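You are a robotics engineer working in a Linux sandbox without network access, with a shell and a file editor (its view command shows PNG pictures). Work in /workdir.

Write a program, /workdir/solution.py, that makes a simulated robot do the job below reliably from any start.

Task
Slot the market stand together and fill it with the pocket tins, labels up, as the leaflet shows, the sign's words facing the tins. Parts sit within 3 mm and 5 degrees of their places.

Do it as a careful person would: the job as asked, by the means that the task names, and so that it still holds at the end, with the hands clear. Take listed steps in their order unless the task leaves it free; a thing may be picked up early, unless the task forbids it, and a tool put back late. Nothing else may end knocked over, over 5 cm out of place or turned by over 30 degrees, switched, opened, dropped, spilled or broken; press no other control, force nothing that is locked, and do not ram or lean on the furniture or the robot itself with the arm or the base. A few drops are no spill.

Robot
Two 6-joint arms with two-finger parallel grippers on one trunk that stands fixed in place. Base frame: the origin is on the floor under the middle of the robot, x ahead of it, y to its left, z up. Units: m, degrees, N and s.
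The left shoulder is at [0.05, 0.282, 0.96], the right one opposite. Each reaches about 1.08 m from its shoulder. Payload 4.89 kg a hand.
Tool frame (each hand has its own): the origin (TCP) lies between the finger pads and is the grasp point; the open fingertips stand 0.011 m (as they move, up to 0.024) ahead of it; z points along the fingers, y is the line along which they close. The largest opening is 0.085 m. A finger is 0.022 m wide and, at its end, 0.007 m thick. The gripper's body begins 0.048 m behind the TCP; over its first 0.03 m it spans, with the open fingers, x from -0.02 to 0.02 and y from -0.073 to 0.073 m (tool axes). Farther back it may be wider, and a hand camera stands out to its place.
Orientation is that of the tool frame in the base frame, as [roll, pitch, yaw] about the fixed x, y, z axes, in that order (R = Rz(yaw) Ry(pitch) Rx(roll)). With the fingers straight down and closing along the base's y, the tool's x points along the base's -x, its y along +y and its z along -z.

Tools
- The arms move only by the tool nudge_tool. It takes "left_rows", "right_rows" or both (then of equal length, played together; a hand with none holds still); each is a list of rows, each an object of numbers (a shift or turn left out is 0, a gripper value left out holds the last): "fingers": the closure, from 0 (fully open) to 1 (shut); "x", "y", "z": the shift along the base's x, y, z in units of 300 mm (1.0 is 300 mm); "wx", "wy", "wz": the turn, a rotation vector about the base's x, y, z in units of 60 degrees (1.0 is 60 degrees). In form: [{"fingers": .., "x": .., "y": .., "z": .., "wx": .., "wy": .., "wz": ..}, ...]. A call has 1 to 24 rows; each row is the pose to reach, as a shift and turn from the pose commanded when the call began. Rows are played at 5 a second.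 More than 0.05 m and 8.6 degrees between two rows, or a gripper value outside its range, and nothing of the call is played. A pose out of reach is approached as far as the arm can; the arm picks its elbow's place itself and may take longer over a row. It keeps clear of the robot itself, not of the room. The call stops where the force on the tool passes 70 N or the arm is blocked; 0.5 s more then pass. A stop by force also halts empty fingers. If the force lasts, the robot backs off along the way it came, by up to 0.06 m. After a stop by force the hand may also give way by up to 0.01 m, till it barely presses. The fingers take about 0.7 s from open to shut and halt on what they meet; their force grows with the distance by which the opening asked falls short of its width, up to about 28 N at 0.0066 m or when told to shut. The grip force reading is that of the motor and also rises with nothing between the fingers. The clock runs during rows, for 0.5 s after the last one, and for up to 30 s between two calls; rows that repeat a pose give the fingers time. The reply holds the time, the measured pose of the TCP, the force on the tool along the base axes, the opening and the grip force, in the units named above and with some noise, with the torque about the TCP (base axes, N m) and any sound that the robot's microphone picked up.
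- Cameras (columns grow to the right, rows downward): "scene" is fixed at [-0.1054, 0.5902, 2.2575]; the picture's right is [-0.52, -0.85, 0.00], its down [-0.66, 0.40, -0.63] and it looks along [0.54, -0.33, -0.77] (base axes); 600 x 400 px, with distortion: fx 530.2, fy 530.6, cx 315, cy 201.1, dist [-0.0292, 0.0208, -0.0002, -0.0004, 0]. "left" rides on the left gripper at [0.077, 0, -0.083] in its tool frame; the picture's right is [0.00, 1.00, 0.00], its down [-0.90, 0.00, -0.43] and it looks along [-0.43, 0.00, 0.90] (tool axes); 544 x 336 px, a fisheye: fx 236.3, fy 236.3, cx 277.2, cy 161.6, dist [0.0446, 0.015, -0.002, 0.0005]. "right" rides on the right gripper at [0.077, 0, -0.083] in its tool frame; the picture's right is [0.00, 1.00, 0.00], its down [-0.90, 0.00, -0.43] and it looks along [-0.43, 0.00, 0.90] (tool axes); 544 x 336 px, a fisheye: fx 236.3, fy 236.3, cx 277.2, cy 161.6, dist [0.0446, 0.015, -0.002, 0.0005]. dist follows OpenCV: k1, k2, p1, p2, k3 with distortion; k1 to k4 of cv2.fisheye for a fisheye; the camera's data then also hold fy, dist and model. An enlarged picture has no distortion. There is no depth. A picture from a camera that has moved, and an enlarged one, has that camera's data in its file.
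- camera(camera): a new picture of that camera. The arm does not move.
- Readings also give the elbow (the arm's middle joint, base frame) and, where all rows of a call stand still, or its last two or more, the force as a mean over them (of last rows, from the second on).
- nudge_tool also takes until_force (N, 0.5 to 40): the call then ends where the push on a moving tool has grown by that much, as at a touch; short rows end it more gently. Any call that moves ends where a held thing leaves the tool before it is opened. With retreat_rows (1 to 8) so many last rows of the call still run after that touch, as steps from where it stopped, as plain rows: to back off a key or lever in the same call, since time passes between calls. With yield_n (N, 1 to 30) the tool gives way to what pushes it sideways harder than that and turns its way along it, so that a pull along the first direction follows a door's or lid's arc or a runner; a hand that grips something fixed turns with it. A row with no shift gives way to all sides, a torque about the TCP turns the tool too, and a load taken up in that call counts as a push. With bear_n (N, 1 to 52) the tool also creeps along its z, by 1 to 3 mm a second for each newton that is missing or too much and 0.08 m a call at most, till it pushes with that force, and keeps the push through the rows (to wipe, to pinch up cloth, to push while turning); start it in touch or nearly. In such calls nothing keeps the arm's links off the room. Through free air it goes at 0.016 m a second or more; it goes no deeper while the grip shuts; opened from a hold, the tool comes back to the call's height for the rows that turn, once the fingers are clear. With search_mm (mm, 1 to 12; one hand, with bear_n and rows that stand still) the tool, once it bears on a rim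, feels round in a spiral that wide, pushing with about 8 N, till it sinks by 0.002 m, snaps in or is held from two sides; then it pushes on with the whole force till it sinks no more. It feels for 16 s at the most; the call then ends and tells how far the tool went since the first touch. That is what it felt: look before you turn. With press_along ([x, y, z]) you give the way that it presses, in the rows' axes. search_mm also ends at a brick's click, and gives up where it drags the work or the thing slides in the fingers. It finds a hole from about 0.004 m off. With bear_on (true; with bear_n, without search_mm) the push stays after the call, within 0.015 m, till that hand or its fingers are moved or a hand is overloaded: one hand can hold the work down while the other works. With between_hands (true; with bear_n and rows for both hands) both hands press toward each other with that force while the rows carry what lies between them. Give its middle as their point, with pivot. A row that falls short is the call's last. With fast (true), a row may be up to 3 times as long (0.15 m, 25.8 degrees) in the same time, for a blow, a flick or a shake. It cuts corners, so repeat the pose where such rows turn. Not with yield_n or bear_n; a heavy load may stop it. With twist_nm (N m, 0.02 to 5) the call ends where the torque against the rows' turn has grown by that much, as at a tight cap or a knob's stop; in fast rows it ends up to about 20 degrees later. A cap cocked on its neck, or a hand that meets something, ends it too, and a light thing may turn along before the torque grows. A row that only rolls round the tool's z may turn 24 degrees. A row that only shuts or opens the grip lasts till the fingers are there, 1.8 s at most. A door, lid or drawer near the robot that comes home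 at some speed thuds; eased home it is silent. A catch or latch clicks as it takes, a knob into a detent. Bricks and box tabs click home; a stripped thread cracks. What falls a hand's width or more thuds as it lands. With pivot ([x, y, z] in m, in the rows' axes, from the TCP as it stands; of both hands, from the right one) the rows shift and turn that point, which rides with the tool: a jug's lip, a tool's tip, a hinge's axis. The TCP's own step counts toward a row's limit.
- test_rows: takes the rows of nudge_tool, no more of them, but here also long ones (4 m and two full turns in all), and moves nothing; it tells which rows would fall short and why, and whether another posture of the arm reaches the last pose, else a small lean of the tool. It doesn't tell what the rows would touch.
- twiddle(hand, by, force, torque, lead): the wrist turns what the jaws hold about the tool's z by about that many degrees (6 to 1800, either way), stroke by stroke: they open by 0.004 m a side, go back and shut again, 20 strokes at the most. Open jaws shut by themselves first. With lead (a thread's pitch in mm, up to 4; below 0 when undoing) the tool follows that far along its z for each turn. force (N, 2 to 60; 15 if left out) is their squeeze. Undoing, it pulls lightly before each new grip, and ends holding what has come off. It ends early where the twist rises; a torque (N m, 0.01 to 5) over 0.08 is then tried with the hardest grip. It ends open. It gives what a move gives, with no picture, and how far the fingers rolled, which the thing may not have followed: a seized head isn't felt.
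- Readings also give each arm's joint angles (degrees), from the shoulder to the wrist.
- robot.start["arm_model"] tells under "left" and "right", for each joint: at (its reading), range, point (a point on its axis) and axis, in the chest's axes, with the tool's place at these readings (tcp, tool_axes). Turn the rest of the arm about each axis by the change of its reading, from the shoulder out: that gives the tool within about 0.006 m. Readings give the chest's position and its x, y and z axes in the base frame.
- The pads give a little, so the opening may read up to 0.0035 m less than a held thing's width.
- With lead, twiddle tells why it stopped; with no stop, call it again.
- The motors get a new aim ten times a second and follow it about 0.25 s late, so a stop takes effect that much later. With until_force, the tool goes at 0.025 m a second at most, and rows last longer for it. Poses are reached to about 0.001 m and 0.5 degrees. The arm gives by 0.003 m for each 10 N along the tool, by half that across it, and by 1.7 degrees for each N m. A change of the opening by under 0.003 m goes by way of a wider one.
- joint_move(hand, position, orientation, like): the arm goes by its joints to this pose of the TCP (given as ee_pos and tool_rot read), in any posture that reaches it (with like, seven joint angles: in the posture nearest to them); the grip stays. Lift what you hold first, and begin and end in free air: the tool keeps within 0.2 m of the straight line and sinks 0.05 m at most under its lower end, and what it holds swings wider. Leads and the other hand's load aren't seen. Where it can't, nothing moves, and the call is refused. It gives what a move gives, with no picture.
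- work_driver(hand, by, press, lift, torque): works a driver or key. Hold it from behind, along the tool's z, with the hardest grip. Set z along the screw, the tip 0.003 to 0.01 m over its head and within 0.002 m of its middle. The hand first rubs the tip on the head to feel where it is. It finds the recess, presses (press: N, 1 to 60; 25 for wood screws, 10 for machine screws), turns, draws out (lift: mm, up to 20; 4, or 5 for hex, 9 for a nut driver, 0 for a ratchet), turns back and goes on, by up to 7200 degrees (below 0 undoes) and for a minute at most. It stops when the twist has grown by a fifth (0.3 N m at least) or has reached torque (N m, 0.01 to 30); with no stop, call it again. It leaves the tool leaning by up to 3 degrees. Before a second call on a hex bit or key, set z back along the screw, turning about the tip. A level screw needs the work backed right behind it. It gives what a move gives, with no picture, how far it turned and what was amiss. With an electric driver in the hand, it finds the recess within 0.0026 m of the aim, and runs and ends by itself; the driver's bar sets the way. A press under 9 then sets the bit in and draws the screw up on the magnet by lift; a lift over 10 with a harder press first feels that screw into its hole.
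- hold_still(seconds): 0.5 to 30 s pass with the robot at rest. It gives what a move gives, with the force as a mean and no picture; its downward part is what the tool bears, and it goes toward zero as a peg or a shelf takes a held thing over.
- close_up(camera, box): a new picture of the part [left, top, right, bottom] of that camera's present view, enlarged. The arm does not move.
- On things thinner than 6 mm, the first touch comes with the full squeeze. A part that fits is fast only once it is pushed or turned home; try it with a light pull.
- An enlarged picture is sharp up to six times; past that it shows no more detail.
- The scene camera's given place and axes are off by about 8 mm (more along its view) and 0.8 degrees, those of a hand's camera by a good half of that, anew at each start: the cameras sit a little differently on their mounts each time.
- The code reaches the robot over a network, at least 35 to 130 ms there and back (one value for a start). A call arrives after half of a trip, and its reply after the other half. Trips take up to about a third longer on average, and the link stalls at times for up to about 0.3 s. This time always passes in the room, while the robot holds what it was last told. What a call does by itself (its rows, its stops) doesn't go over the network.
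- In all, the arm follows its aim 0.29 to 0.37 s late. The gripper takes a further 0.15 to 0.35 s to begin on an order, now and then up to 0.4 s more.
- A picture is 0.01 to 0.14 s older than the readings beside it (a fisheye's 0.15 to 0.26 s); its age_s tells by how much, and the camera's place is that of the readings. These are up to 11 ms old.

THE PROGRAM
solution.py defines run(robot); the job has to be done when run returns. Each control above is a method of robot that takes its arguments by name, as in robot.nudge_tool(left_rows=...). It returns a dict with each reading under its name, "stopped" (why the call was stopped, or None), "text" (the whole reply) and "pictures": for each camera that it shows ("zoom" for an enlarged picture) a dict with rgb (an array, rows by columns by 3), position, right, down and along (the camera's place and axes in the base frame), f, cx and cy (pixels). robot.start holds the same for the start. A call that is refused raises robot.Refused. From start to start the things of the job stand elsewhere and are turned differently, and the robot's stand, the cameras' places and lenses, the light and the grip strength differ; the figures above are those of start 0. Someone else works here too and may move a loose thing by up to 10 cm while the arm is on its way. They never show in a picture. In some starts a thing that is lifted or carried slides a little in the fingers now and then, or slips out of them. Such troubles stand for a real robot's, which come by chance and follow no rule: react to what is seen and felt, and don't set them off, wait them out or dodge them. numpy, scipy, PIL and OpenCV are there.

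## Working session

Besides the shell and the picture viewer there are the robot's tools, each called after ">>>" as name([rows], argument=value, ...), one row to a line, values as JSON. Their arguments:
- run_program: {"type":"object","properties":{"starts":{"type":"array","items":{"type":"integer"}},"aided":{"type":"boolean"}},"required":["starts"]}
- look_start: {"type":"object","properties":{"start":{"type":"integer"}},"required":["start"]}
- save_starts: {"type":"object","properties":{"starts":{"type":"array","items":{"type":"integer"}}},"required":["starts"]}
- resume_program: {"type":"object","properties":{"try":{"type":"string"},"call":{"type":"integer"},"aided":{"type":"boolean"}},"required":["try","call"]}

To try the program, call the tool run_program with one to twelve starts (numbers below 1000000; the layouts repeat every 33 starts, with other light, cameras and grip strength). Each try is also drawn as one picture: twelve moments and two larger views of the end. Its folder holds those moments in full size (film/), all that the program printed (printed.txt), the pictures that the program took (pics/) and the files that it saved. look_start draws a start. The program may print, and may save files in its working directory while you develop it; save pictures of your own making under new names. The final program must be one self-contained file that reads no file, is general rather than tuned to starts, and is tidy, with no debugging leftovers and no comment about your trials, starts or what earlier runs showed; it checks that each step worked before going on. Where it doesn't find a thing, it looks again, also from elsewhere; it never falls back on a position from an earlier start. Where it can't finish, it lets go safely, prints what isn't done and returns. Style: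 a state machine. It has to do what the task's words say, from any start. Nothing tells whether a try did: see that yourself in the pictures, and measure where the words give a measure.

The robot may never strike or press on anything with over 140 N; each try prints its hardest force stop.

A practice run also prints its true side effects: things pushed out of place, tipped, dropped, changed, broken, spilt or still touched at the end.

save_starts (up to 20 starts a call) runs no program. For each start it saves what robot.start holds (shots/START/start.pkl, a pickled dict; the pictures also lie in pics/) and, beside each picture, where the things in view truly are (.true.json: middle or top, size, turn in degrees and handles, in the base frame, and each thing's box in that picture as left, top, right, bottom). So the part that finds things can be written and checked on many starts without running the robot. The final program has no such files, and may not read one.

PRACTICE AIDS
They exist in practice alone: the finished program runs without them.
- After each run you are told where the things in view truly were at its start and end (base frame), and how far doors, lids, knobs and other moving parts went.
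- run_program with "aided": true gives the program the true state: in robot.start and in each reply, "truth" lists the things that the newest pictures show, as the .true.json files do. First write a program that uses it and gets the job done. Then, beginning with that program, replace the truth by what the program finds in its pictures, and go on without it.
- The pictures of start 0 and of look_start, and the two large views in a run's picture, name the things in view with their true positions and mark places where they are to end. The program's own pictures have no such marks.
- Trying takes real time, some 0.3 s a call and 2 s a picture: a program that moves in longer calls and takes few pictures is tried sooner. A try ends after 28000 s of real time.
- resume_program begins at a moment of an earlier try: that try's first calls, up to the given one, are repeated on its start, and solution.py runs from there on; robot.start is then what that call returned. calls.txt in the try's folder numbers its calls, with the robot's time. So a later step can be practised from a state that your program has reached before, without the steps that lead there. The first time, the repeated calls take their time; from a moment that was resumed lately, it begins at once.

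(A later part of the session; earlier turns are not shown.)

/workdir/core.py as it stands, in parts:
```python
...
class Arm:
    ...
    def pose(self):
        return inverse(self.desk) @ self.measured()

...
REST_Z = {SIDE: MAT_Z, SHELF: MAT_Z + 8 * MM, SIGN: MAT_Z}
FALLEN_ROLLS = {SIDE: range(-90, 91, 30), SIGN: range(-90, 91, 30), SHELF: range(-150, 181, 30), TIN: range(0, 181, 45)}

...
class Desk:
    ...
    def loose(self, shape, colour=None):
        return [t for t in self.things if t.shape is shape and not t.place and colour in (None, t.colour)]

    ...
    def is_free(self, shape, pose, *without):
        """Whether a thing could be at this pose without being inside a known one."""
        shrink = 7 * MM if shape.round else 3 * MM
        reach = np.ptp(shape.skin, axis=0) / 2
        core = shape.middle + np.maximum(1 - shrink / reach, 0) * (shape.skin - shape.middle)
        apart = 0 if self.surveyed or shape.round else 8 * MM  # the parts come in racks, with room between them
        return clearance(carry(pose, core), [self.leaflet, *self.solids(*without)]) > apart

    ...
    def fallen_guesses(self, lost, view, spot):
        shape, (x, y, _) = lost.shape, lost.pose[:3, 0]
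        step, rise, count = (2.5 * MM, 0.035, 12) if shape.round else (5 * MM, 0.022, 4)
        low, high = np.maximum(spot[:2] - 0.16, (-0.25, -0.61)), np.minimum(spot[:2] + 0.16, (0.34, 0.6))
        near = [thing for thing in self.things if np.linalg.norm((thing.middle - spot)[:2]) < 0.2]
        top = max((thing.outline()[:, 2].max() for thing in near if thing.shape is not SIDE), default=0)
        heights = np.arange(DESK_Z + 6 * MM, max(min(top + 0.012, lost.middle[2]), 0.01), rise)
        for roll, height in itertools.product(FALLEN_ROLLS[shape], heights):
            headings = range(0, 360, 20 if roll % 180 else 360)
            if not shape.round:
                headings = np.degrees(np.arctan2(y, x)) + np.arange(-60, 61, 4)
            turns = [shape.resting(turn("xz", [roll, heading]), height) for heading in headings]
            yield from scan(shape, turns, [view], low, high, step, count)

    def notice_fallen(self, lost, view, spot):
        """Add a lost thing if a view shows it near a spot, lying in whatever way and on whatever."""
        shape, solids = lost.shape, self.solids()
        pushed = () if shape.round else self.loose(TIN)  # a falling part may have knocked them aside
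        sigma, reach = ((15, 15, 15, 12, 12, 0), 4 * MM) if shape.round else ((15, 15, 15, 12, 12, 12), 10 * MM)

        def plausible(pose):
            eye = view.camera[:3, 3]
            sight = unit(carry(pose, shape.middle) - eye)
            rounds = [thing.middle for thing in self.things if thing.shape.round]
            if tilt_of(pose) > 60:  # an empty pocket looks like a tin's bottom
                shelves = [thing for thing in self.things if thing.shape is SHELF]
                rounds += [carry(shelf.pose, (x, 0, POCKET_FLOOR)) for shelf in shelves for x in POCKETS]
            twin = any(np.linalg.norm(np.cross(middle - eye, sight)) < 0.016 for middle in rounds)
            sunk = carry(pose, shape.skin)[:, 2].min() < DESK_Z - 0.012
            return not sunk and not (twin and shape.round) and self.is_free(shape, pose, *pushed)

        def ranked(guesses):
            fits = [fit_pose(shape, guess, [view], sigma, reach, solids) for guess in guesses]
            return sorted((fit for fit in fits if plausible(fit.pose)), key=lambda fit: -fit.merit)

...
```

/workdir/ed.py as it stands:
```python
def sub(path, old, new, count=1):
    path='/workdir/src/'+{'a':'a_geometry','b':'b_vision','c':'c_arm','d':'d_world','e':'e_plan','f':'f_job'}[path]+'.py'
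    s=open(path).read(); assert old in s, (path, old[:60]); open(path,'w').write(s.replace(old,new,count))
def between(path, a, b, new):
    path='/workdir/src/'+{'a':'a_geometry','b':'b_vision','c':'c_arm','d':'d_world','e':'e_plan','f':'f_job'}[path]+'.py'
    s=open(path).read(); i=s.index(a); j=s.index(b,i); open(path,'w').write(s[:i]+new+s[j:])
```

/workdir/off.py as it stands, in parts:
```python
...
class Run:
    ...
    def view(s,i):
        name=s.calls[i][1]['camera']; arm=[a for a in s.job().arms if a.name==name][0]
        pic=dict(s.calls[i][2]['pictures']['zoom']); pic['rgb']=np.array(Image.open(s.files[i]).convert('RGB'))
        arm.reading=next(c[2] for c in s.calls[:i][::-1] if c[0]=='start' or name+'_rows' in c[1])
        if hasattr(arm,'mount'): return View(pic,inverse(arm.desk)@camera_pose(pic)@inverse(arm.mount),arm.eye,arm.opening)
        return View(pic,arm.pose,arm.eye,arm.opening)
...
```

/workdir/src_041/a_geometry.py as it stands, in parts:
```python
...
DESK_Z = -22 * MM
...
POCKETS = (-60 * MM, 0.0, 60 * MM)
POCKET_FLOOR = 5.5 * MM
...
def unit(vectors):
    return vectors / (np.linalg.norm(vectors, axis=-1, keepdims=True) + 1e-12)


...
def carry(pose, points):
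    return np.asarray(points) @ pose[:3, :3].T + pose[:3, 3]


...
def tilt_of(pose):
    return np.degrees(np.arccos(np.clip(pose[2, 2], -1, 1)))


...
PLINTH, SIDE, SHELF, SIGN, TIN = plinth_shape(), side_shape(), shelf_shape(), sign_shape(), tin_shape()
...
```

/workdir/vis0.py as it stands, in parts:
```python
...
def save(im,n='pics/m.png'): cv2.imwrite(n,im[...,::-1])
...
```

```bash
cd /workdir && cat src/f_job.py
```

```text
# ---------------------------------------------------------------- the job

SLACK = {SIDE: (0.7 * MM, 2 * MM), SHELF: (2 * MM, 2 * MM), TIN: (1.5 * MM, 1.5 * MM), SIGN: (30 * MM, 1.2 * MM)}
CALIBRATION_VIEWS = [(-55, 0, 0.32), (0, -18, 0.3), (55, 0, 0.32), (0, 22, 0.34), (-30, 15, 0.36), (30, 15, 0.36)]
PECKS = 3  # tries to get a thing in between two looks at it
ASIDE = 3.5 * MM  # how far along from its notches the sign is first stood in the forks
MOST_TRIES, MOST_HALTS = 10, 12


class State(enum.Enum):
    """Each state is the method of Job that bears its name; that method gives the next state.

    The states up to SURVEY come once. Each place is then filled by CHOOSE, INSPECT, APPROACH, GRASP, CARRY,
    ALIGN, SEAT, RELEASE and VERIFY; the sign also needs SLIDE. REVIEW, FINISH and REPORT end the job.
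    SEARCH, DRAG, OFFER, TAKE_OVER and RECOVER are for things that were moved, slipped or fell over.
    """

    FIND_PLINTH = enum.auto()
    CALIBRATE = enum.auto()
    FIND_LEAFLET = enum.auto()
    SURVEY = enum.auto()
    CHOOSE = enum.auto()
    SEARCH = enum.auto()
    DRAG = enum.auto()
    INSPECT = enum.auto()
    APPROACH = enum.auto()
    GRASP = enum.auto()
    OFFER = enum.auto()
    TAKE_OVER = enum.auto()
    CARRY = enum.auto()
    ALIGN = enum.auto()
    SEAT = enum.auto()
    RELEASE = enum.auto()
    SLIDE = enum.auto()
    VERIFY = enum.auto()
    RECOVER = enum.auto()
    REVIEW = enum.auto()
    FINISH = enum.auto()
    REPORT = enum.auto()
    DONE = enum.auto()


class Job:
    def __init__(self, robot):
        self.robot = robot
        self.arms = [Arm(robot, name) for name in ("left", "right")]
        self.desk = Desk()
        self.state = State.FIND_PLINTH
        self.arm = self.place = self.thing = None  # who takes what where
        self.grip = None  # the tool's pose in the thing's frame
        self.origin = self.seat_pose = None  # the thing's pose where it was taken, and relative to its place's home
        self.take = None  # the other hand's grip, where the thing has to change hands
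        self.sighting = self.halted = None
        self.holding, self.misses, self.doubted, self.looks, self.halts = False, [], [], 0, 0

    def step(self):
        try:
            self.state = getattr(self, self.state.name.lower())()
        except Halted as halt:
            log("HALTED", halt)  #dev
            if self.state in (State.APPROACH, State.GRASP):
                self.thing.failed.append(self.thing.pose @ self.grip)
            self.halted, self.state = halt.arm, State.RECOVER
        except self.robot.Refused as refusal:
            print("Refused:", refusal)
            self.state = State.REPORT if self.state is State.FINISH else State.RECOVER

    # Getting about.

    def other(self, arm):
        return self.arms[1 - self.arms.index(arm)]

    def nearest_arms(self, point):
        return sorted(self.arms, key=lambda arm: np.linalg.norm(carry(arm.desk, point) - arm.base))

    def carries(self, arm):
        return self.holding and arm is self.arm

    def bulk(self, arm, opening=FULL_OPENING):
        return loaded_hand(self.thing.shape, self.grip) if self.carries(arm) else bare_hand(opening)

    def fixed(self, *without):
        """What is in the way of either arm."""
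        without += (self.thing,) if self.holding else ()
        solids = [*ROOM, self.desk.leaflet, *self.desk.fixtures, *self.desk.ghosts(), *self.desk.solids(*without)]
        return solids if self.desk.surveyed else solids + [UNSEEN]

    def obstacles(self, arm):
        other = self.other(arm)
        return self.fixed() + other.solids + ([self.thing.solid, other.berth] if self.carries(other) else [])

    def travel(self, arm, goal, opening=FULL_OPENING):
        """Go to a pose if there is a clear way; an empty hand may first have to draw back."""
        bulk, solids = self.bulk(arm, min(opening, arm.opening)), self.obstacles(arm) + [LOW_THINGS]
        corners = arm.route(arm.target, goal, bulk, solids)
        if self.carries(arm):
            if corners:
                arm.follow(corners, length=0.03)
            return bool(corners)
        drawn_back = back(arm.target, 0.06)
        if not corners and arm.room(drawn_back, bulk, solids)[1] > arm.room(arm.target, bulk, solids)[1]:
            corners = arm.route(drawn_back, goal, bulk, solids)
            corners = corners and [drawn_back, *corners]
        if corners:
            arm.follow(corners, opening)
        return bool(corners)

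    def park(self, arm):
        position = arm.base + (0.38, 0.6 * arm.offset, 0.14)
        goal = inverse(arm.desk) @ placed(hand_pose(0, 0), position)
        return gap_between(arm.pose, goal)[0] < 0.01 or self.travel(arm, goal)

    def view(self, arm, point, swing, tilt, distance, radius):
        """Look at the surroundings of a point, from a side given by swing; None if the arm can't get there."""
        if not self.carries(self.other(arm)):
            self.park(self.other(arm))
        poses = arm.vantages(point, arm.bearing(point) + swing, tilt, distance, self.bulk(arm), self.obstacles(arm))
        if not any(self.travel(arm, pose) for pose in itertools.islice(poses, 3)):
            return None
        axes = (arm.pose @ arm.eye)[:3, :2].T
        return arm.look(point + radius * np.vstack([axes, -axes]))

    # Finding the way round the desk.

    def sight_plinth(self, arm, swing, tilt, distance, slack, depths=(0,)):
        """A view of the plinth and its pose there, if it is within slack of where it is thought to be."""
        pose = self.desk.plinth.pose
        view = self.view(arm, pose[:3, 3], swing, tilt, distance, 0.165 + slack / 2)
        if view is None:
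            return None
        headings, at = np.arange(-5, 5.1, 2.5) if slack < 0.1 else np.arange(-45, 46, 3), pose[:2, 3]
        guesses = [guess for z in depths for guess in
                   scan(PLINTH, [shift(z=z) @ turn("z", heading_of(pose) + a) for a in headings], [view],
                        at - slack - 0.01, at + slack + 0.01, 4 * MM, 1)]
        fit = best_fit(PLINTH, guesses, [view], (10, 10, 20, 1, 1, 3), 5 * MM, self.desk.solids(self.desk.plinth))
        log(arm.name, "plinth", fit and (ps(fit.pose), round(fit.support, 2), fit.count))  #dev
        return (view, fit.pose) if fit and fit.good(0.6, 100) else None

    def follow_stand(self, arm, doubt=0.0):
        """Look for the plinth anew; tells whether it was moved by more than the arm's own doubt of where things are."""
        for slack, swing in itertools.product((0.12, 0.3), (0, -40, 40)):
            sighting = self.sight_plinth(arm, swing, 0, 0.42, slack)
            if sighting:
                if np.linalg.norm((sighting[1] - self.desk.plinth.pose)[:2, 3]) < doubt:
                    break
                self.desk.move_stand(sighting[1])
                self.desk.anchor = self.desk.plinth.pose
                return True
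        return False

    def find_plinth(self):
        """Spot the plinth in whole pictures, and make sure of it from close by."""
        pictures = list(self.robot.start["pictures"].values())
        for _ in range(3):
            for rough in spot_plinth(pictures):
                for arm in self.arms:
                    arm.desk = rough
                arm = self.nearest_arms(np.zeros(3))[0]
                sighting = self.sight_plinth(arm, 0, 0, 0.44, 0.072, np.arange(-0.072, 0.073, 0.012))
                if sighting:
                    for arm in self.arms:
                        arm.desk = rough @ placed(turn("z", heading_of(sighting[1])), sighting[1][:3, 3])
                    return State.CALIBRATE
            for arm in self.arms:
                self.park(arm)
            pictures = [self.robot.camera(camera=name)["pictures"][name] for name in ("scene", "left", "right")]
        return State.FINISH

    def calibrate_arm(self, arm):
        sightings = []
        for swing, tilt, distance in 2 * CALIBRATION_VIEWS:
            sighting = self.sight_plinth(arm, swing, tilt, distance, 0.024, np.arange(-0.024, 0.025, 0.012))
            if sighting:
                sightings.append(sighting)
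            elif self.follow_stand(arm, 0.03):
                sightings = []
            if len(sightings) >= 4 and arm.calibrate(sightings[-4:], self.desk.plinth.pose):
                log(arm.name, "desk", ps(arm.desk))  #dev
                return True
        return False

    def calibrate(self):
        """Let each arm that can reach the plinth look at it from several sides; the first again if they disagree."""
        near, far = self.nearest_arms(np.zeros(3))
        for arm, other in ((near, far), (far, near), (near, far)):
            if arm.calibrated or np.linalg.norm(arm.desk[:2, 3] - arm.base[:2]) > 1.03 or not self.calibrate_arm(arm):
                continue
            if not other.calibrated or (arm is far and gap_between(arm.desk, other.desk)[0] > 8 * MM):
                other.desk, other.calibrated = arm.desk, False
        return State.FIND_LEAFLET if any(arm.calibrated for arm in self.arms) else State.FINISH

    def find_leaflet(self):
        """See where the leaflet stands; unless it is found, the hands keep out of all the room behind the plinth."""
        point = np.array([0.2, 0.0, 0.03])
        for swing, arm in itertools.product((0, -30, 30), self.nearest_arms(point)):
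            view = arm.calibrated and self.view(arm, point, swing, 15, 0.46, 0.36)
            if view and self.desk.notice_leaflet(view):
                break
        return State.SURVEY

    def scout(self, spot, swing, distance=0.37):
        """Look down on a spot of the desk for the things that are missing."""
        point = np.array([*spot, MAT_Z])
        views = (self.view(arm, point, swing, -5, distance, 0.62 * distance)
                 for arm in self.nearest_arms(point) if arm.calibrated)
        view = next(filter(None, views), None)
        for shape in (SIDE, SIGN, SHELF, TIN):
            if view and shape in self.desk.missing():
                self.desk.notice(shape, view, point, 0.26 if shape is TIN else 0.16)
        return view

    def survey(self):
        """Look over the desk for the parts and the tins."""
        for spot in SPOTS[::-1] if self.arms[0].pose[0, 3] > self.arms[1].pose[0, 3] else SPOTS:
            self.scout(spot, 0)
        for spot in MORE_SPOTS:
            if self.desk.missing() - {TIN}:
                self.scout(spot, 0)
        self.desk.surveyed = True
        return State.CHOOSE

    def search(self):
        """Look for what is missing: first where it was last seen, then all over the desk."""
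        wanted = self.place.shape, self.place.colour
        if not self.desk.lacks(*wanted):  # none can be taken as it is thought to lie, so they are looked at anew
            for thing in self.desk.loose(*wanted):
                self.desk.lose(thing)
        known = len(self.desk.loose(*wanted))
        lost = next((thing for thing in self.desk.lost[::-1] if (thing.shape, thing.colour) == wanted), None)
        swings = np.roll((-50, 0, 50), -self.place.tries)
        near = [(lost.middle[:2], swing) for swing in swings] if lost else []
        for spot, swing in near + [(spot, swings[0]) for spot in SPOTS + MORE_SPOTS]:
            view = self.scout(spot, swing, 0.33 if self.place.shape is TIN else 0.38)
            if view and lost in self.desk.lost and (lost.shape is TIN or np.linalg.norm(lost.middle[:2] - spot) < 0.2):
                self.desk.notice_fallen(lost, view, np.array([*spot, MAT_Z]))
            if len(self.desk.loose(*wanted)) > known:
                break
        return State.CHOOSE

    def lose_track(self):
        self.desk.lose(self.thing)
        return State.SEARCH if self.thing in self.desk.lost else State.CHOOSE

    # Taking a thing.

    def plan(self, arm, thing, limit=np.inf):
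        """The cost and the tool's pose of the best grasp, from which the thing may have to change hands."""
        cost, tool = plan_grasp(arm, thing, self.place, self.fixed(thing), limit)
        if tool is None and tilt_of(thing.pose) > 30 and self.other(arm).calibrated:
            cost, tool = plan_rescue(arm, self.other(arm), thing, self.place, self.fixed(thing))
            cost += 20
        return cost, tool

    def choose(self):
        """Choose the thing, the arm and the grasp for the first place that is empty."""
        self.desk.move_stand(self.desk.anchor)
        self.place = next((place for place in self.desk.places if not place.thing), None)
        if self.place is None:
            return State.REVIEW
        self.place.tries += 1
        if self.place.tries > MOST_TRIES:
            return State.FINISH
        best, last_arm = np.inf, self.arm
        for thing in self.desk.loose(self.place.shape, self.place.colour):
            if self.place.cradles(thing.pose):
                self.thing = thing
                return State.SLIDE
            for arm in self.nearest_arms(thing.middle):
                reach = np.linalg.norm((carry(arm.desk, thing.middle) - arm.base)[:2])
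                extra = 0.6 * (arm is not last_arm) + 12 * max(0, reach - 0.7)
                extra += 25 * (0.6 - abs(thing.pose[1, 3])) * (thing.shape is SHELF)
                extra -= 100 * thing.astray  # it may lie in the way of the others
                if arm.calibrated:
                    cost, tool = self.plan(arm, thing, best - extra)
                    if tool is not None and cost + extra < best:
                        best, self.arm, self.thing, self.grip = cost + extra, arm, thing, inverse(thing.pose) @ tool
        log(self.place.name, "cost %.1f" % best, best < np.inf and (self.arm.name, ps(self.thing.pose), ps(self.grip)))  #dev
        if best < np.inf:
            return State.INSPECT
        return State.DRAG if self.place.shape is SHELF else State.SEARCH

    def drag(self):
        """Pull a shelf into the open that lies too close to something else to be grasped."""
        arms = [arm for arm in self.arms if arm.calibrated]
        for shelf in self.desk.loose(SHELF):
            for arm, tool, way in drags(arms, shelf, self.place, self.fixed(shelf)) if tilt_of(shelf.pose) < 20 else ():
                self.arm, self.thing = arm, shelf
                self.park(self.other(arm))
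                if self.travel(arm, back(tool, 0.05), 0):
                    arm.feel(shift(z=-4 * MM) @ tool, 2.5, 0.003)
                    log("drag", arm.name, way * 1e3, ps(inverse(shelf.pose) @ arm.pose), arm.force)  #dev
                    arm.creep(shift(z=MM) @ arm.pose)
                    arm.feel(shift(*way) @ arm.target, 5, 0.004)
                    arm.follow([back(arm.target, 0.05)], length=0.015)
                    return self.lose_track()
        return State.SEARCH

    def inspect(self):
        """Look at the thing from one side, and settle on the grasp."""
        arm, thing = self.arm, self.thing
        facing = wrap(heading_of(thing.pose @ self.grip) - arm.bearing(thing.middle))
< truncated lines 302-437 >
...) @ self.seat_pose @ shift(*aside, height) @ self.grip

    def put_back(self):
        """Give up on this grasp: the thing is to be set down where it was taken."""
        if isinstance(self.place, Rest):
            return State.FINISH
        self.thing.failed.append(self.origin @ self.grip)
        self.place, self.looks = Rest(self.thing.shape, self.origin), 0
        return State.CARRY

    def carry(self):
        """Bring the thing over its place, if it can be put in as it is held."""
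        arm, place = self.arm, self.place
        if not self.grasps_it():
            return State.RECOVER
        self.park(self.other(arm))
        cost, seat = best_put(arm, place, self.grip, self.fixed(), -2.5 * MM)
        if cost == np.inf and tilt_of(self.origin) > 30 and not isinstance(place, Rest) and self.looks < 3:
            self.looks += 1
            return State.OFFER
        if cost == np.inf and not isinstance(place, Rest):
            return self.put_back()
        if isinstance(place, Forks):
            seat = seat @ shift(x=-np.copysign(ASIDE, arm.outward(seat[:3, 3]) @ seat[:3, 0]))
        self.seat_pose, self.misses = inverse(place.home()) @ seat, []
        log("carry", place.name, round(cost, 1), ps(self.seat_pose))  #dev
        if place.shape is SIDE and not self.looks:  # it stays high all the way, and then comes straight down
            self.travel(arm, self.over_place(place.depth + standoff(SIDE, self.grip)))
        heights = place.depth + HOVER + np.array([0] if place.shape is TIN else [0.012, 0])
        return State.ALIGN if any(self.travel(arm, self.over_place(h)) for h in heights) else self.put_back()

    def second_view(self):
        """The other hand's view of the held thing and its place, as a list of one or none."""
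        other, middle, view = self.other(self.arm), self.thing.middle - 0.025 * UP, None
        across = wrap(2 * (heading_of(self.thing.pose) + 90 - other.bearing(middle))) / 2
        for distance in (0.42, 0.55):
            with contextlib.suppress(Halted):  # the robot keeps its arms apart by a measure of its own
                view = view or self.view(other, middle, np.clip(0.6 * across, -40, 40), 25, distance, 0.17)
        self.park(other)
        if view is None:
            return []
        view.blockers = self.arm.solids
        if not register(view, self.desk.stand, self.desk.solids(), 0.004 if other.calibrated else 0.02):
            return []
        register(view, [below.thing for below in self.place.below], self.desk.solids(), 0.002)
        return [view]

    def refit_grip(self, view):
        """Find how the thing lies between the pads, if it shows; its own hand sees a side or the sign only edge on."""
        arm, thing = self.arm, self.thing
        solids, known = self.desk.solids(thing), arm.pad_offset is not None
        fit = None if thing.shape in (SIDE, SIGN) else find_in_hand(thing.shape, self.grip, [view], solids, known)
        if not fit or (thing.shape is SHELF and fit.support < 0.78):
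            fit = find_in_hand(thing.shape, self.grip, [view, *self.second_view()], solids, known)
        distance, angle = gap_between(fit.pose, view.tool @ inverse(self.grip))
        log("in hand", ps(self.grip @ inverse(view.tool) @ fit.pose), np.round(fit.shares, 2) * 100, fit.count, "pad", arm.name, "%.1f" % (1e3 * (inverse(view.tool) @ fit.pose)[1, 3]))  #dev
        if not fit.good(0.5, 20) or max(fit.shares) < 0.65:
            return False
        arm.pad_offset = (inverse(view.tool) @ fit.pose)[1, 3]
        if thing.shape is TIN and distance < 3 * MM and angle < 5:
            self.grip = centred(TIN, self.grip, arm.pad_offset)
        else:
            self.grip, thing.pose = inverse(fit.pose) @ view.tool, fit.pose
        return True

    def refit_stand(self, view):
        """Put the stand where a view has it, which makes up for the arm's own error; false if it seems to be gone."""
        fit = fit_together(view, self.desk.stand, self.desk.solids(), 5 * MM, np.eye(3)[:2])
        log("stand", fit and (ps(fit.pose), "%.2f" % fit.support, fit.count))  #dev
        if fit and fit.good():
            self.desk.move_stand(fit.pose @ self.desk.plinth.pose)
        return not fit or fit.good(0.5, 20)

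    def refit_supports(self, views):
        """Find how the things under the place sit within their play."""
        for support in (below.thing for below in self.place.below if below.shape is not PLINTH):
            sigma = (1, 1, 0, 0.4, 0, 0.2) if support.shape is SIDE else (1, 1, 0, 0, 0, 0.3)
            fit = fit_pose(support.shape, support.pose, views, sigma, 2 * MM, self.desk.solids(support))
            log("  support", ps(inverse(support.pose) @ fit.pose), np.round(fit.shares, 2) * 100, fit.count)  #dev
            if fit.good():
                support.pose = fit.pose

    def align(self):
        """Look at the thing over its place, and bring it straight above."""
        arm, thing, place = self.arm, self.thing, self.place
        if not self.grasps_it():
            return State.RECOVER
        self.looks += 1
        if self.looks > 9 or (len(self.misses) > 2 * PECKS and not isinstance(place, Rest)):
            return self.put_back()
        if isinstance(place, Forks):  # to look past the sign at the slots
            arm.follow([shift(x=-0.035) @ self.over_place(place.depth + HOVER)], length=0.012)
        thing.pose, before = arm.pose @ inverse(self.grip), self.over_place(0)
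        view = arm.look(np.vstack([thing.outline(0.03), carry(place.home(), thing.shape.skin)]))
        if place.below and not self.refit_stand(view) and self.looks == 1:
            return State.CARRY if self.follow_stand(arm) else self.put_back()
        self.refit_supports([view])
        self.refit_grip(view)
        distance, angle = gap_between(before, self.over_place(0))
        if distance > 8 * MM or angle > 6:
            return State.CARRY
        arm.settle(self.over_place(place.depth + HOVER / 2))
        return State.SEAT

    def offset(self):
        """Where the held thing is, in its own axes: across its place, and how high over it."""
        return (self.arm.pose - self.over_place(0))[:3, 3] @ (self.place.home() @ self.seat_pose)[:3, :3]

    def raised(self, height):
        """The arm's present aim, moved along the way in which the thing enters."""
        return shift(*height * (self.place.home() @ self.seat_pose)[:3, 2]) @ self.arm.target

    def lower(self, force, **options):
        """Lower the thing till it meets this force; tells whether it is then in its place."""
        self.arm.feel(self.raised(-self.offset()[2] - 3 * MM), force, 1.5 * MM, **options)
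        log("peck", self.offset() * 1e3, np.degrees(rotation_between(self.over_place(0), self.arm.pose)), self.arm.force)  #dev
        return self.offset()[2] < (4 * MM if self.place.shape is TIN else 3 * MM)

    def insert(self):
        """Lower the thing, harder once it has entered; tells whether it can then be let go."""
        arm, thing, place = self.arm, self.thing, self.place
        if thing.shape is SIDE:
            return self.lower(10, yield_n=2)
        if not isinstance(place, Forks):
            return self.lower(4) or (self.offset()[2] < place.depth - 4 * MM and self.lower(8))
        standing = place.depth - 7 * MM  # a leaning sign wedges before it is down, and rights itself when let go
        self.lower(4)
        if standing < self.offset()[2] < place.depth - 2.5 * MM:
            self.lower(7)
        if self.offset()[2] > standing or not self.grasps_it():
            return False
        thing.pose = arm.pose @ inverse(self.grip)
        seen = self.refit_grip(arm.look(thing.outline(0.03)))  # an end that is held up swivels the sign unfelt
        log("ends", place.notches(thing.pose)[:, 2] * 1e3, seen)  #dev
        return seen and place.notches(thing.pose)[:, 2].max() < standing

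    def seat(self):
        """Lower the thing into its place; if it stops short, try a little beside."""
        arm, place = self.arm, self.place
        for _ in range(PECKS):
            if self.misses:
                arm.creep(self.over_place(place.depth + 3 * MM, next_aim(self.misses, SLACK[place.shape])))
            seated = self.insert()
            if not self.grasps_it():
                return State.RECOVER
            if seated:
                return State.RELEASE
            self.misses.append(self.offset()[:2])
            on_rim = abs(self.offset()[2] - place.depth) < 3 * MM
            if on_rim and place.shape in (TIN, SHELF) and (len(self.misses) >= 2 * PECKS or isinstance(place, Rest)):
                return State.RELEASE  # it lies steady where it is, and can be taken up again
            arm.follow([self.raised(max(place.depth - self.offset()[2], 0) + 3 * MM)], length=0.008)
            if not on_rim:
                break  # it may have swivelled or slid in the fingers
        arm.follow([self.raised(HOVER / 2)], length=0.008)
        return State.ALIGN

    def release(self):
        self.thing.pose = self.arm.pose @ inverse(self.grip)
        self.withdraw(self.arm, self.grip, RELEASE_PLAY)
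        return State.CHOOSE if isinstance(self.place, Rest) else State.VERIFY

    def slide(self):
        """Push the sign along by its end till its notches drop over the sides, which lean along a little."""
        sign, solids = self.thing, self.fixed(self.thing)
        along = self.place.notches(sign.pose)[:, 0].mean()
        end = np.copysign(1, along)
        cost, tool, arm = min(((*best_push(arm, sign, end, solids), arm) for arm in self.arms if arm.calibrated),
                              key=lambda option: option[0])
        outward, self.arm = end * sign.pose[:3, 0], arm
        log("slide", arm.name, "%.1f" % cost, self.place.notches(sign.pose).ravel() * 1e3, ps(inverse(sign.pose) @ tool))  #dev
        beside = shift(*0.012 * outward) @ tool
        self.park(self.other(arm))
        if cost == np.inf or not self.travel(arm, back(beside, 0.05), 0):
            return self.lose_track()
        arm.settle(beside)
        arm.settle(shift(*2 * MM * outward) @ tool)
        arm.feel(shift(*-(abs(along) + 5 * MM) * outward - 8 * MM * UP) @ tool, 2.5, 0.8 * MM)
        log("pushed", arm.reading["stopped"], carry(inverse(sign.pose), arm.pose[:3, 3]) * 1e3, arm.force)  #dev
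        arm.follow([beside, back(beside, 0.05)], length=0.008)
        return State.VERIFY

    def verify(self):
        """Look, from several sides if need be, whether the thing that was let go sits in its place."""
        arm, thing, place = self.arm, self.thing, self.place
        small, solids = thing.shape is TIN, self.desk.solids(thing)
        distance, radius = (0.19, 0.05) if small else (0.3, 0.14)
        upright = place.home() @ turn("z", heading_of(self.seat_pose))
        cocked = [shift(z=place.rise / 2) @ upright @ turn("y", roll) for roll in (-4, 4)]
        guesses = [upright, placed(upright, thing.pose[:3, 3]), *cocked, shift(z=place.rise) @ upright]
        views = [arm.look(thing.outline(0.02))]
        for swing in (None, 0, 50, -50) if small else (0, 50, -50):
            view = swing is not None and self.view(arm, thing.middle, swing, 15, distance, radius)
            views = views[-1:] + [view] if view else views
            if thing.shape is SIGN:
                self.refit_supports(views)
            fit = best_fit(thing.shape, guesses, views, (3, 3, 3, 5, 5, 0 if small else 2), 4 * MM, solids)
            pose = faced(fit.pose, views[-1], solids) if thing.shape is SIGN else fit.pose
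            log("verify", ps(inverse(place.home()) @ pose), np.round(fit.shares, 2) * 100, fit.count)  #dev
            if fit.good(0.5) and place.holds(pose):
                place.fill(thing)
                return State.CHOOSE
            if fit.good() and place.cradles(pose):
                break
        if not fit.good(0.5):
            return self.lose_track()
        thing.pose = pose
        return State.CHOOSE

    # When things go wrong, and the end.

    def recover(self):
        """After a move was stopped or a thing was lost: back off, and see what the hand still holds."""
        arm, self.halted = self.halted, None
        self.halts += 1
        if self.holding and not self.grasps_it():
            self.thing.pose, self.holding = self.arm.pose @ inverse(self.grip), False
            self.arm.play(steps(self.arm.target, back(self.arm.target, standoff(self.thing.shape, self.grip)), 0.015))
            return self.lose_track()
        if self.halts > MOST_HALTS:
            return State.FINISH
        if arm:
            arm.play(steps(arm.target, shift(z=0.03) @ arm.target, 0.01))
        if not self.desk.surveyed:
            return State.CALIBRATE
        return State.CARRY if self.holding else State.CHOOSE

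    def review(self):
        """Look the whole stand over once more."""
        point = carry(self.desk.plinth.pose, (0, 0, 0.07))
        views = [view for view in (self.view(self.arm, point, swing, 20, 0.33, 0.17) for swing in (-20, 20)) if view]
        views = [view for view in views if register(view, self.desk.stand, self.desk.solids(), 0.004)]
        doubted = []
        for place in self.desk.places:
            thing = place.thing
            sigma = (2, 2, 2, 3, 3, 0 if thing.shape is TIN else 1)
            fit = fit_pose(thing.shape, thing.pose, views, sigma, 3 * MM, self.desk.solids(thing))
            log("review", place.name, ps(inverse(place.home()) @ fit.pose), np.round(fit.shares, 2) * 100, fit.count, place.holds(fit.pose), level=2 - (fit.support < 0.6 or not place.holds(fit.pose)))  #dev
            if fit.shares and (max(fit.shares) < 0.45 or not place.holds(fit.pose)):
                doubted.append(place)
        self.doubted = [place for place in doubted if place.shape in (SIDE, SHELF)]
        for place in doubted:
            if place not in self.doubted:
                place.empty()
        return State.FINISH if doubted == self.doubted else State.CHOOSE

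    def finish(self):
        """Set down whatever is still held, and clear the hands."""
        if self.holding:
            lowest = carry(self.arm.target @ inverse(self.grip), self.thing.shape.skin)[:, 2].min()
            self.arm.feel(shift(z=DESK_Z - lowest) @ self.arm.target, 4, 0.005)
            self.thing.pose = self.arm.pose @ inverse(self.grip)
            with contextlib.suppress(Halted):
                self.withdraw(self.arm, self.grip, RELEASE_PLAY)
        for arm in self.arms:
            with contextlib.suppress(Halted):
                self.park(arm)
        return State.REPORT

    def report(self):
        undone = [place.name for place in self.desk.places if not place.thing or place in self.doubted]
        print("Not done: " + ", ".join(undone) if undone else "The stand is assembled and filled.")
        return State.DONE


def run(robot):
    job = Job(robot)
    while job.state is not State.DONE:
        job.step()
```

```bash
cd /workdir && cat src/b_vision.py
```

```text
# ---------------------------------------------------------------- seeing

CONTRAST = np.array([[1 / 3, 1 / 3, 1 / 3], [1.0, -1.0, 0.0], [0.0, 0.8, -0.8]], np.float32)
EDGE_MIN = 0.035
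RIM_SCALE = 2000  # pixels per metre from which the bare rim round a label shows
BINS = 8


def camera_pose(picture):
    u, _, v = np.linalg.svd(np.column_stack([picture["right"], picture["down"], picture["along"]]))
    pose = shift(*picture["position"])
    pose[:3, :3] = u @ v
    return pose


def distort(picture, rays):
    """The pixels at which a camera with a real lens shows rays given in its own axes."""
    k = picture["dist"]
    off_axis = np.hypot(rays[..., 0], rays[..., 1]) + 1e-9
    if picture["model"] == "fisheye":
        t = np.arctan2(off_axis, rays[..., 2])
        radius = t * (1 + k[0] * t ** 2 + k[1] * t ** 4 + k[2] * t ** 6 + k[3] * t ** 8)
    else:
        t = np.minimum(off_axis / np.maximum(rays[..., 2], 1e-6), 2)
        radius = t * (1 + k[0] * t ** 2 + k[1] * t ** 4)
    scale = (radius / off_axis)[..., None] * (picture["f"], picture["fy"])
    return rays[..., :2] * scale + (picture["cx"], picture["cy"])


def sample(image, pixels):
    pixels = pixels.astype(np.float32)
    return cv2.remap(image, pixels[..., 0], pixels[..., 1], cv2.INTER_LINEAR, borderMode=cv2.BORDER_REPLICATE)


class View:
    """An enlarged picture, with the camera's and the hand's poses when it was taken."""

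    def __init__(self, picture, tool, eye, opening):
        self.rgb = np.asarray(picture["rgb"])
        self.f, self.centre = picture["f"], np.array([picture["cx"], picture["cy"]])
        self.tool, self.camera, self.opening, self.blockers = tool, tool @ eye, opening, []
        self.image = cv2.GaussianBlur(self.rgb.astype(np.float32) @ CONTRAST.T, (0, 0), 0.8)
        self.size = np.array(self.rgb.shape[1::-1])

    def project(self, points):
        local = carry(inverse(self.camera), points)
        depth = np.maximum(local[..., 2], 1e-3)
        return self.centre + self.f * local[..., :2] / depth[..., None], depth

    def shows(self, points, solids=(), border=4):
        pixels, depth = self.project(points)
        inside = ((pixels > border) & (pixels < self.size - 1 - border)).all(1) & (depth > 0.015)
        fingers = grown(gripper_boxes(self.opening), 1.5 * MM)
        return inside & ~hidden(self.camera[:3, 3], points, [Solid(fingers, self.tool), *self.blockers, *solids])

    def colours(self, points):
        return sample(self.rgb, self.project(points)[0][None])[0].astype(float)

    def edges(self, shape, pose, solids=()):
        """The samples of a shape that should show: indices, pixels, unit normals and pixels per metre."""
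        points, tangents = carry(pose, shape.points), shape.tangents @ pose[:3, :3].T
        index = np.flatnonzero(shape.visible(pose, self.camera[:3, 3]) & self.shows(points, solids))
        pixels, depth = self.project(points[index])
        along = unit(self.project(points[index] + 1e-4 * tangents[index])[0] - pixels)
        return index, pixels, along[:, ::-1] * (-1, 1), self.f / depth

    def match(self, shape, pose, reach, solids=()):
        """For each sample that should show, the picture's edge within reach (m) across it."""
        index, pixels, normals, scale = self.edges(shape, pose, solids)
        if not len(index):
            return index, pixels, normals, np.zeros(0), scale
        span = np.clip(reach * scale, 1.5, 30)[:, None]
        steps = np.arange(-np.ceil(span.max()) - 1, np.ceil(span.max()) + 1.1, 0.5)
        line = pixels[:, None] + steps[:, None] * normals[:, None]
        aside = 1.5 * normals[:, None, ::-1] * (1, -1)
        before, on, after = (sample(self.image, line + k * aside) for k in (-1, 0, 1))
        profile = (before + on + after) / 3
        across = np.linalg.norm(profile[:, 2:] - profile[:, :-2], axis=2)
        lengthwise = np.linalg.norm(after - before, axis=2)[:, 1:-1] / 3
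        light = profile[..., 0].mean(1, keepdims=True) + 25
        a, b, c, steps = across[:, :-2], across[:, 1:-1], across[:, 2:], steps[2:-2]
        peak = (b >= a) & (b > c) & (b > 2 * lengthwise[:, 1:-1]) & (b > EDGE_MIN * light) & (np.abs(steps) <= span)
        whiteness = (profile @ np.linalg.inv(CONTRAST).T).min(2)
        rising = shape.rising[index] & (scale > RIM_SCALE)
        peak &= ~rising[:, None] | (whiteness[:, 3:-1] > whiteness[:, 1:-3])
        merit = np.where(peak, np.sqrt(b / light) * np.exp(-(steps / span) ** 2), 0)
        best = np.arange(len(index)), merit.argmax(1)
        offset = steps[best[1]] + 0.25 * (a - c)[best] / np.minimum((a - 2 * b + c)[best], -1e-6)
        strength = np.where(peak[best], (b / light)[best], 0)
        offset = np.where(peak[best], offset, 0)
        return index, pixels + offset[:, None] * normals, normals, strength, scale

    def edge_maps(self, radius):
        """How much more than its surroundings each pixel lies near an edge, for each edge direction."""
        gx, gy = (cv2.Sobel(self.image, cv2.CV_32F, *d, scale=0.125) for d in ((1, 0), (0, 1)))
        xx, yy, xy = (gx * gx).sum(2), (gy * gy).sum(2), (gx * gy).sum(2)
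        power = np.hypot(xx - yy, 2 * xy) / (cv2.blur(self.image[..., 0], (9, 9)) + 25) ** 2
        strength, direction = power / (power + (2 * EDGE_MIN) ** 2), np.arctan2(2 * xy, xx - yy) / 2
        disc = cv2.getStructuringElement(cv2.MORPH_ELLIPSE, (2 * radius + 1,) * 2)
        maps = []
        for k in range(BINS):
            near = cv2.dilate((strength * np.cos(direction - k * np.pi / BINS) ** 10).astype(np.float32), disc)
            near = cv2.GaussianBlur(near, (0, 0), 0.6 * radius)
            maps.append(near - 0.7 * cv2.blur(near, (10 * radius + 1,) * 2))
        return np.array(maps)


class Fit:
    """A pose, the share of the expected edges that the pictures bear out, and how many they are."""

    def __init__(self, pose, shares, count):
        self.pose, self.shares, self.count = pose, shares, count
        self.support = min(shares, default=0.0)
        self.merit = count * self.support

    def good(self, support=0.55, count=25):
        return self.support >= support and self.count >= count


def fit_pose(shape, pose, views, sigma, reach=3 * MM, solids=()):
    """Refine a pose. Sigma is how far it may be off: three shifts (mm) and three turns (degrees), in its own axes."""
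    stiffness = np.diag(1 / (np.r_[np.array(sigma[:3]) * MM, np.radians(sigma[3:])] + 1e-7) ** 2)
    prior, change = pose, np.zeros(6)
    for reach in np.geomspace(reach, 0.7 * MM, max(3, int(2.5 * np.log2(reach / (0.35 * MM))))):
        matches = [view.match(shape, pose, reach, solids) for view in views]
        for _ in range(3):
            lhs, rhs = stiffness.copy(), -stiffness @ change
            for view, (index, found, normals, strength, scale) in zip(views, matches):
                to_camera = inverse(view.camera) @ pose
                local = carry(to_camera, shape.points[index])
                flat = local[:, :2] / local[:, 2:]
                error = np.sum((view.centre + view.f * flat - found) * normals, 1)
                pull = np.c_[normals, -np.sum(normals * flat, 1)] * (view.f / local[:, 2:]) @ to_camera[:3, :3]
                jacobian = np.c_[pull, np.cross(shape.points[index], pull)]
                noise = np.maximum(0.5, 0.15 * MM * scale)
                weight = np.minimum(strength / (3 * EDGE_MIN), 1) / (3 * noise) ** 2
                weight /= 1 + (error / np.maximum(noise, 0.35 * reach * scale)) ** 2
                lhs += jacobian.T @ (weight[:, None] * jacobian)
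                rhs -= jacobian.T @ (weight * error)
            change += np.linalg.solve(lhs, rhs)
            pose = prior @ twist(change)
    return judge_pose(shape, pose, views, solids)


def best_fit(shape, guesses, views, sigma, reach, solids=()):
    """Of the fits from several guesses, the one that the most edges bear out."""
    fits = (fit_pose(shape, guess, views, sigma, reach, solids) for guess in guesses)
    return max(fits, key=lambda fit: fit.count, default=None)


def judge_pose(shape, pose, views, solids=()):
    shares, count = [], 0
    for view in views:
        index, found, _, strength, scale = view.match(shape, pose, 0.8 * MM, solids)
        error = np.linalg.norm(view.project(carry(pose, shape.points[index]))[0] - found, axis=1)
        borne_out = (strength > 0) & (error < np.maximum(1.2, 0.6 * MM * scale))
        count += borne_out.sum()
        if len(index) >= 12:
            shares.append(borne_out.mean())
    return Fit(pose, shares, count)


def scan(shape, turns, views, low, high, step, count, plane=np.eye(3)[:2]):
    """The likeliest poses of a shape: each of the given poses is tried at all shifts in a plane from low to high."""
    xs, ys = np.arange(low[0], high[0] + step, step), np.arange(low[1], high[1] + step, step)
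    grid = np.stack(np.meshgrid(xs, ys, indexing="ij"), -1).reshape(-1, 2) @ plane
    if not len(grid):
        return []
    scores = np.zeros((len(turns), len(grid)), np.float32)
    for view in views:
        axes, centre = view.camera[:3, :3], grid.mean(0) + turns[0][:3, 3]
        maps = view.edge_maps(max(1, round(0.6 * step * view.f / np.linalg.norm(centre - view.camera[:3, 3]))))
        moves = (grid @ axes).astype(np.float32)
        for score, pose in zip(scores, turns):
            index = np.flatnonzero(shape.visible(pose, view.camera[:3, 3] - grid.mean(0)))
            index = index[np.linspace(0, len(index) - 1, min(len(index), 90)).astype(int)]
            local = carry(inverse(view.camera) @ pose, shape.points[index]).astype(np.float32)
            for point, along in zip(local, shape.tangents[index] @ pose[:3, :3].T @ axes):
                x, y, z = (moves + point).T
                z = np.maximum(z, 1e-3)
                u, v = x / z, y / z
                direction = np.arctan2(along[0] - u * along[2], v * along[2] - along[1])
                k = np.rint(direction * (BINS / np.pi)).astype(int) % BINS
                u = np.rint(u * view.f + view.centre[0]).astype(int)
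                v = np.rint(v * view.f + view.centre[1]).astype(int)
                inside = (u >= 0) & (u < view.size[0]) & (v >= 0) & (v < view.size[1])
                score += maps[k, v * inside, u * inside] * inside / len(index)
    best = scores.max(0).reshape(len(xs), len(ys))
    peaks = np.flatnonzero((best == cv2.dilate(best, np.ones((5, 5), np.uint8))) & (best > 0))
    peaks = peaks[np.argsort(-best.ravel()[peaks])][:count]
    return [shift(*grid[i]) @ turns[scores[:, i].argmax()] for i in peaks]


def fit_together(view, things, solids, slack, plane):
    """How things that stand together are displaced, by up to slack in a plane; None if too little of them shows."""
    samples = []
    for thing in things:
        index, axes = view.edges(thing.shape, thing.pose, solids)[0], thing.pose[:3, :3].T
        samples += zip(carry(thing.pose, thing.shape.points[index]), thing.shape.tangents[index] @ axes,
                       np.zeros((len(index), 3)))
    if len(samples) < 40:
        return None
    scene = Shape("scene", samples, boxes_mm((0, 1, 0, 1, -99, -98)))
    guesses = [np.eye(4)]
    for depth in (0, -0.6 * slack, 0.6 * slack) if slack > 0.01 else (0,):
        layer = shift(*depth * np.cross(*plane))
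        guesses += scan(scene, [layer], [view], (-slack, -slack), (slack, slack), 1.5 * MM, 3, plane)
    fits = [fit_pose(scene, guess, [view], (slack / MM,) * 3 + (50 * slack,) * 3, 2 * MM) for guess in guesses]
    return max(fits, key=lambda fit: fit.count * (1.1 if fit is fits[0] else 1))


def register(view, things, solids, slack):
    """Correct a view's own pose, which may be off by slack, by known things in it; tells whether they show."""
    fit = fit_together(view, things, solids, slack, view.camera[:3, :2].T)
    log("register", fit and (ps(fit.pose), "%.2f" % fit.support, fit.count))  #dev
    if not fit or not fit.good():
        return False
    view.camera, view.tool = inverse(fit.pose) @ view.camera, inverse(fit.pose) @ view.tool
    return True


def spot_plinth(pictures):
    """Rough poses of the plinth in the base frame, best first, from whole pictures of any cameras."""
    cell, half = 5 * MM, 29
    xs, ys = np.arange(0.15, 1.3, cell), np.arange(-1.0, 1.0, cell)
    px, py = np.meshgrid(*[np.arange(-half, half + 1) * cell] * 2, indexing="ij")
    templates = []
    for heading in range(-70, 71, 5):
        x, y = np.moveaxis(np.stack([px, py], -1) @ turn("z", heading)[:2, :2], -1, 0)
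        stripe = (abs(x + 0.107) < 0.007) & (abs(y) < 0.11)
        flanks = (abs(x + 0.107) < 0.03) & (abs(y) < 0.13) & ~((abs(x + 0.107) < 0.012) & (abs(y) < 0.115))
        top = (abs(x - 0.01) < 0.1) & (abs(y) < 0.11)
        around = (abs(x) < 0.14) & (abs(y) < 0.14) & ((abs(x) > 0.125) | (abs(y) > 0.125))
        grooves = (abs(x - GROOVE_X) < 0.1) & (abs(abs(y) - GROOVE_Y) < 0.005)
        green = stripe / stripe.sum() - flanks / flanks.sum()
        light = around / around.sum() - 0.5 * top / top.sum() - 0.5 * grooves / grooves.sum()
        templates.append((heading, np.float32(np.dstack([green, 0.25 * light]))))
    features = []
    for picture in pictures:
        r, g, b = np.moveaxis(cv2.GaussianBlur(np.float32(picture["rgb"]), (0, 0), 0.7) + 8, 2, 0)
        light = np.log((r + g + b) / np.median(r + g + b))
        features.append(np.dstack([np.clip(8 * (g - np.maximum(r, b)) / g, 0, 1), np.clip(light, -1.2, 0.3)]))
    found = []
    for z in np.arange(0.66, 0.87, 0.025):
        plane = np.stack([*np.meshgrid(xs, ys, indexing="ij"), np.full((len(xs), len(ys)), z)], -1)
        above = 0
        for picture, feature in zip(pictures, features):
            pixels = distort(picture, carry(inverse(camera_pose(picture)), plane))
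            inside = ((pixels >= 0) & (pixels < feature.shape[1::-1])).all(2)
            above = above + sample(feature, pixels) * inside[..., None]
        for heading, template in templates:
            _, score, _, (j, i) = cv2.minMaxLoc(cv2.matchTemplate(np.float32(above), template, cv2.TM_CCORR))
            found.append((score, shift(xs[i + half], ys[j + half], z) @ turn("z", heading)))
    found.sort(key=lambda item: -item[0])
    distinct = []
    for _, pose in found:
        if all(gap_between(pose, other)[0] > 0.08 for other in distinct):
            distinct.append(pose)
    return distinct[:3]
```

```bash
cd /workdir && cat > _e.py <<'EOF'
from ed import *
sub('d',"SHELF: range(-150, 181, 30), TIN: range(0, 181, 45)}","SHELF: (0, -30, 30, 180), TIN: range(0, 181, 45)}")
sub('d',"""                headings = np.degrees(np.arctan2(y, x)) + np.arange(-60, 61, 4)
""","""                headings = np.degrees(np.arctan2(y, x)) + np.arange(-88, 89, 4)
""")
sub('d',"""        pushed = () if shape.round else self.loose(TIN)  # a falling part may have knocked them aside
""","""        pushed = [thing for thing in self.things if not (thing.place or shape.round)]  # a falling part may move them
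""")
between('d',"        def plausible(pose):","        def ranked(guesses):","""        def plausible(pose):
            sunk = carry(pose, shape.skin)[:, 2].min() < DESK_Z - 0.012
            return not sunk and not self.explains(shape, pose, view) and self.is_free(shape, pose, *pushed)

""")
sub('d',"""    def notice_fallen(self, lost, view, spot):
""","""    def explains(self, shape, pose, view):
        \"\"\"Whether what looks like a thing at this pose is, in this view, one that is known.\"\"\"
        eye = view.camera[:3, 3]
        sight = unit(carry(pose, shape.middle) - eye)
        alike = [thing.middle for thing in self.things
                 if thing.shape is shape and (shape.round or abs(thing.pose[:3, 0] @ pose[:3, 0]) > 0.98)]
        if shape.round and tilt_of(pose) > 60:  # an empty pocket looks like a tin's bottom
            shelves = [thing for thing in self.things if thing.shape is SHELF]
            alike += [carry(shelf.pose, (x, 0, POCKET_FLOOR)) for shelf in shelves for x in POCKETS]
        return any(np.linalg.norm(np.cross(middle - eye, sight)) < 0.016 for middle in alike)

    def notice_fallen(self, lost, view, spot):
""")
EOF
python3 _e.py && ./mk.sh && cat off.py | head -60; grep -n "round" src/a_geometry.py | head; ls runs | tail -30
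```

```text
from dev import *
import dev,glob,re
from PIL import Image
class Run:
    def __init__(s,name):
        s.dir=sorted(glob.glob('/workdir/runs/%s*'%name))[-1]; d=pickle.load(open(s.dir+'/record.pkl','rb')); s.calls,s.snaps=d['calls'],d['snaps']
        files=sorted(glob.glob(s.dir+'/pics/*_zoom.png')); zs=[i for i,c in enumerate(s.calls) if c[0]=='close_up']
        s.files=dict(zip(zs,files[-len(zs):] if zs else []))
    def job(s,call=1e9): return restore([x for x in s.snaps if x[0]<=call][-1][2],None)
    def view(s,i):
        name=s.calls[i][1]['camera']; arm=[a for a in s.job().arms if a.name==name][0]
        pic=dict(s.calls[i][2]['pictures']['zoom']); pic['rgb']=np.array(Image.open(s.files[i]).convert('RGB'))
        arm.reading=next(c[2] for c in s.calls[:i][::-1] if c[0]=='start' or name+'_rows' in c[1])
        if hasattr(arm,'mount'): return View(pic,inverse(arm.desk)@camera_pose(pic)@inverse(arm.mount),arm.eye,arm.opening)
        return View(pic,arm.pose,arm.eye,arm.opening)
def overlay(view,items,solids=(),sc=1):
    im=cv2.resize(view.rgb,None,fx=sc,fy=sc,interpolation=cv2.INTER_CUBIC) if sc!=1 else view.rgb.copy()
    for shape,pose in items:
        index,found,_,st,scale=view.match(shape,pose,0.8*MM,solids); px=view.project(carry(pose,shape.points[index]))[0]
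        ok=(st>0)&(np.linalg.norm(px-found,axis=1)<np.maximum(1.2,.6*MM*scale))
        for p,o in zip(px,ok): cv2.circle(im,tuple((((p+.5)*sc-.5)*16).astype(int)),18,(0,80,255) if o else (255,0,0),-1,cv2.LINE_AA,4)
    return im[::-1,::-1]
def crop(view,im,point,half,sc=1):
    c=view.project(np.array([point]))[0][0]; c=((view.size-1-c)+.5)*sc
    return cv2.getRectSubPix(np.ascontiguousarray(im),(2*half,2*half),tuple(map(float,c)))
def sheet(ims,cols,name='pics/m.png',sc=1):
    ims=[cv2.resize(np.ascontiguousarray(i),None,fx=sc,fy=sc,interpolation=cv2.INTER_AREA) for i in ims]
    while len(ims)%cols: ims.append(ims[0]*0)
    cv2.imwrite(name,np.vstack([np.hstack(ims[i:i+cols]) for i in range(0,len(ims),cols)])[...,::-1])
120:    """The corners of one box round them all."""
173:    def __init__(self, name, samples, boxes, faint=(), round_=False, **spans):
174:        self.name, self.boxes, self.round = name, boxes, round_
178:        self.rising = round_ & (self.facings[:, 2] == 1)  # a label's edge, which is whiter outside
187:        covered = self.faint & (sight[:, 2] > 0.4) if self.round else hidden(eye, self.points, [Solid(self.boxes)])
244:    return Shape("tin", samples, boxes, faint, round_=True, x=(-20, 20), y=(-20, 20), z=(0, 19))
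040_start539
040_start540
040_start541
040_start542
040_start543
040_start544
041_start1061
041_start12046
041_start130577
041_start20931
041_start2417
041_start3904
041_start402118
041_start48210
041_start5288
041_start77345
041_start7773
041_start918263
042_start550
042_start551
042_start552
042_start553
042_start554
042_start555
042_start556
042_start557
042_start558
042_start559
042_start560
042_start561
```

```bash
cd /workdir && (python3 t_srch.py m1 042_start557:133:3 042_start560:139:1 > _a.txt 2>&1 & python3 t_srch.py m2 042_start552:90:2 042_start553:91:2 > _b.txt 2>&1; wait); cat _a.txt _b.txt; python3 -c "
from PIL import Image
a,b=Image.open('pics/m1.png'),Image.open('pics/m2.png')
c=Image.new('RGB',(max(a.width,b.width),a.height+b.height)); c.paste(a,(0,0)); c.paste(b,(0,a.height)); c.save('pics/m.png'); print(c.size)"
```

```text
042_start557 136 lost [-113.  129.  115.] spot [-112.  129.] 18s found fallen shelf [-128.7 222.5 4.6] [ 1.5 -13.4 4.4] 1.00 242
042_start557 138 lost [-113.  129.  115.] spot [-114.  130.] 19s found fallen shelf [-128.6 221.7 4.9] [ 1. -13.4 4.4] 0.90 222
042_start557 140 lost [-113.  129.  115.] spot [-112.  128.] 19s found fallen shelf [-129.4 222.3 4.9] [ -0.6 -13.4 4.3] 0.98 242
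042_start560 142 lost [-177.  158.   92.] spot [-179.  158.] 16s fallen? shelf [-209. 136.3 -2.6] [ 1.1 -15.1 -31.5] 0.45 111
042_start552 93 lost [-113.   89.  120.] spot [-114.   89.] 18s found fallen shelf [-99.7 204.2 30.9] [-13.6 -19.4 -47.3] 0.84 201
042_start552 99 lost [-113.   89.  120.] spot [-257.  162.] 9s found fallen shelf [-99.8 240.8 5.1] [ 0.3 -0.3 -15.6] 0.81 161
042_start553 94 lost [-168.  193.   92.] spot [-169.  193.] 17s found fallen shelf [-173.3 209.8 3.6] [-33.9 -9.1 2.3] 0.91 223
042_start553 96 lost [-168.  193.   92.] spot [-169.  194.] 17s found fallen shelf [-173.5 209.8 3.6] [-34.1 -9. 2.3] 0.85 206
(1304, 652)
```

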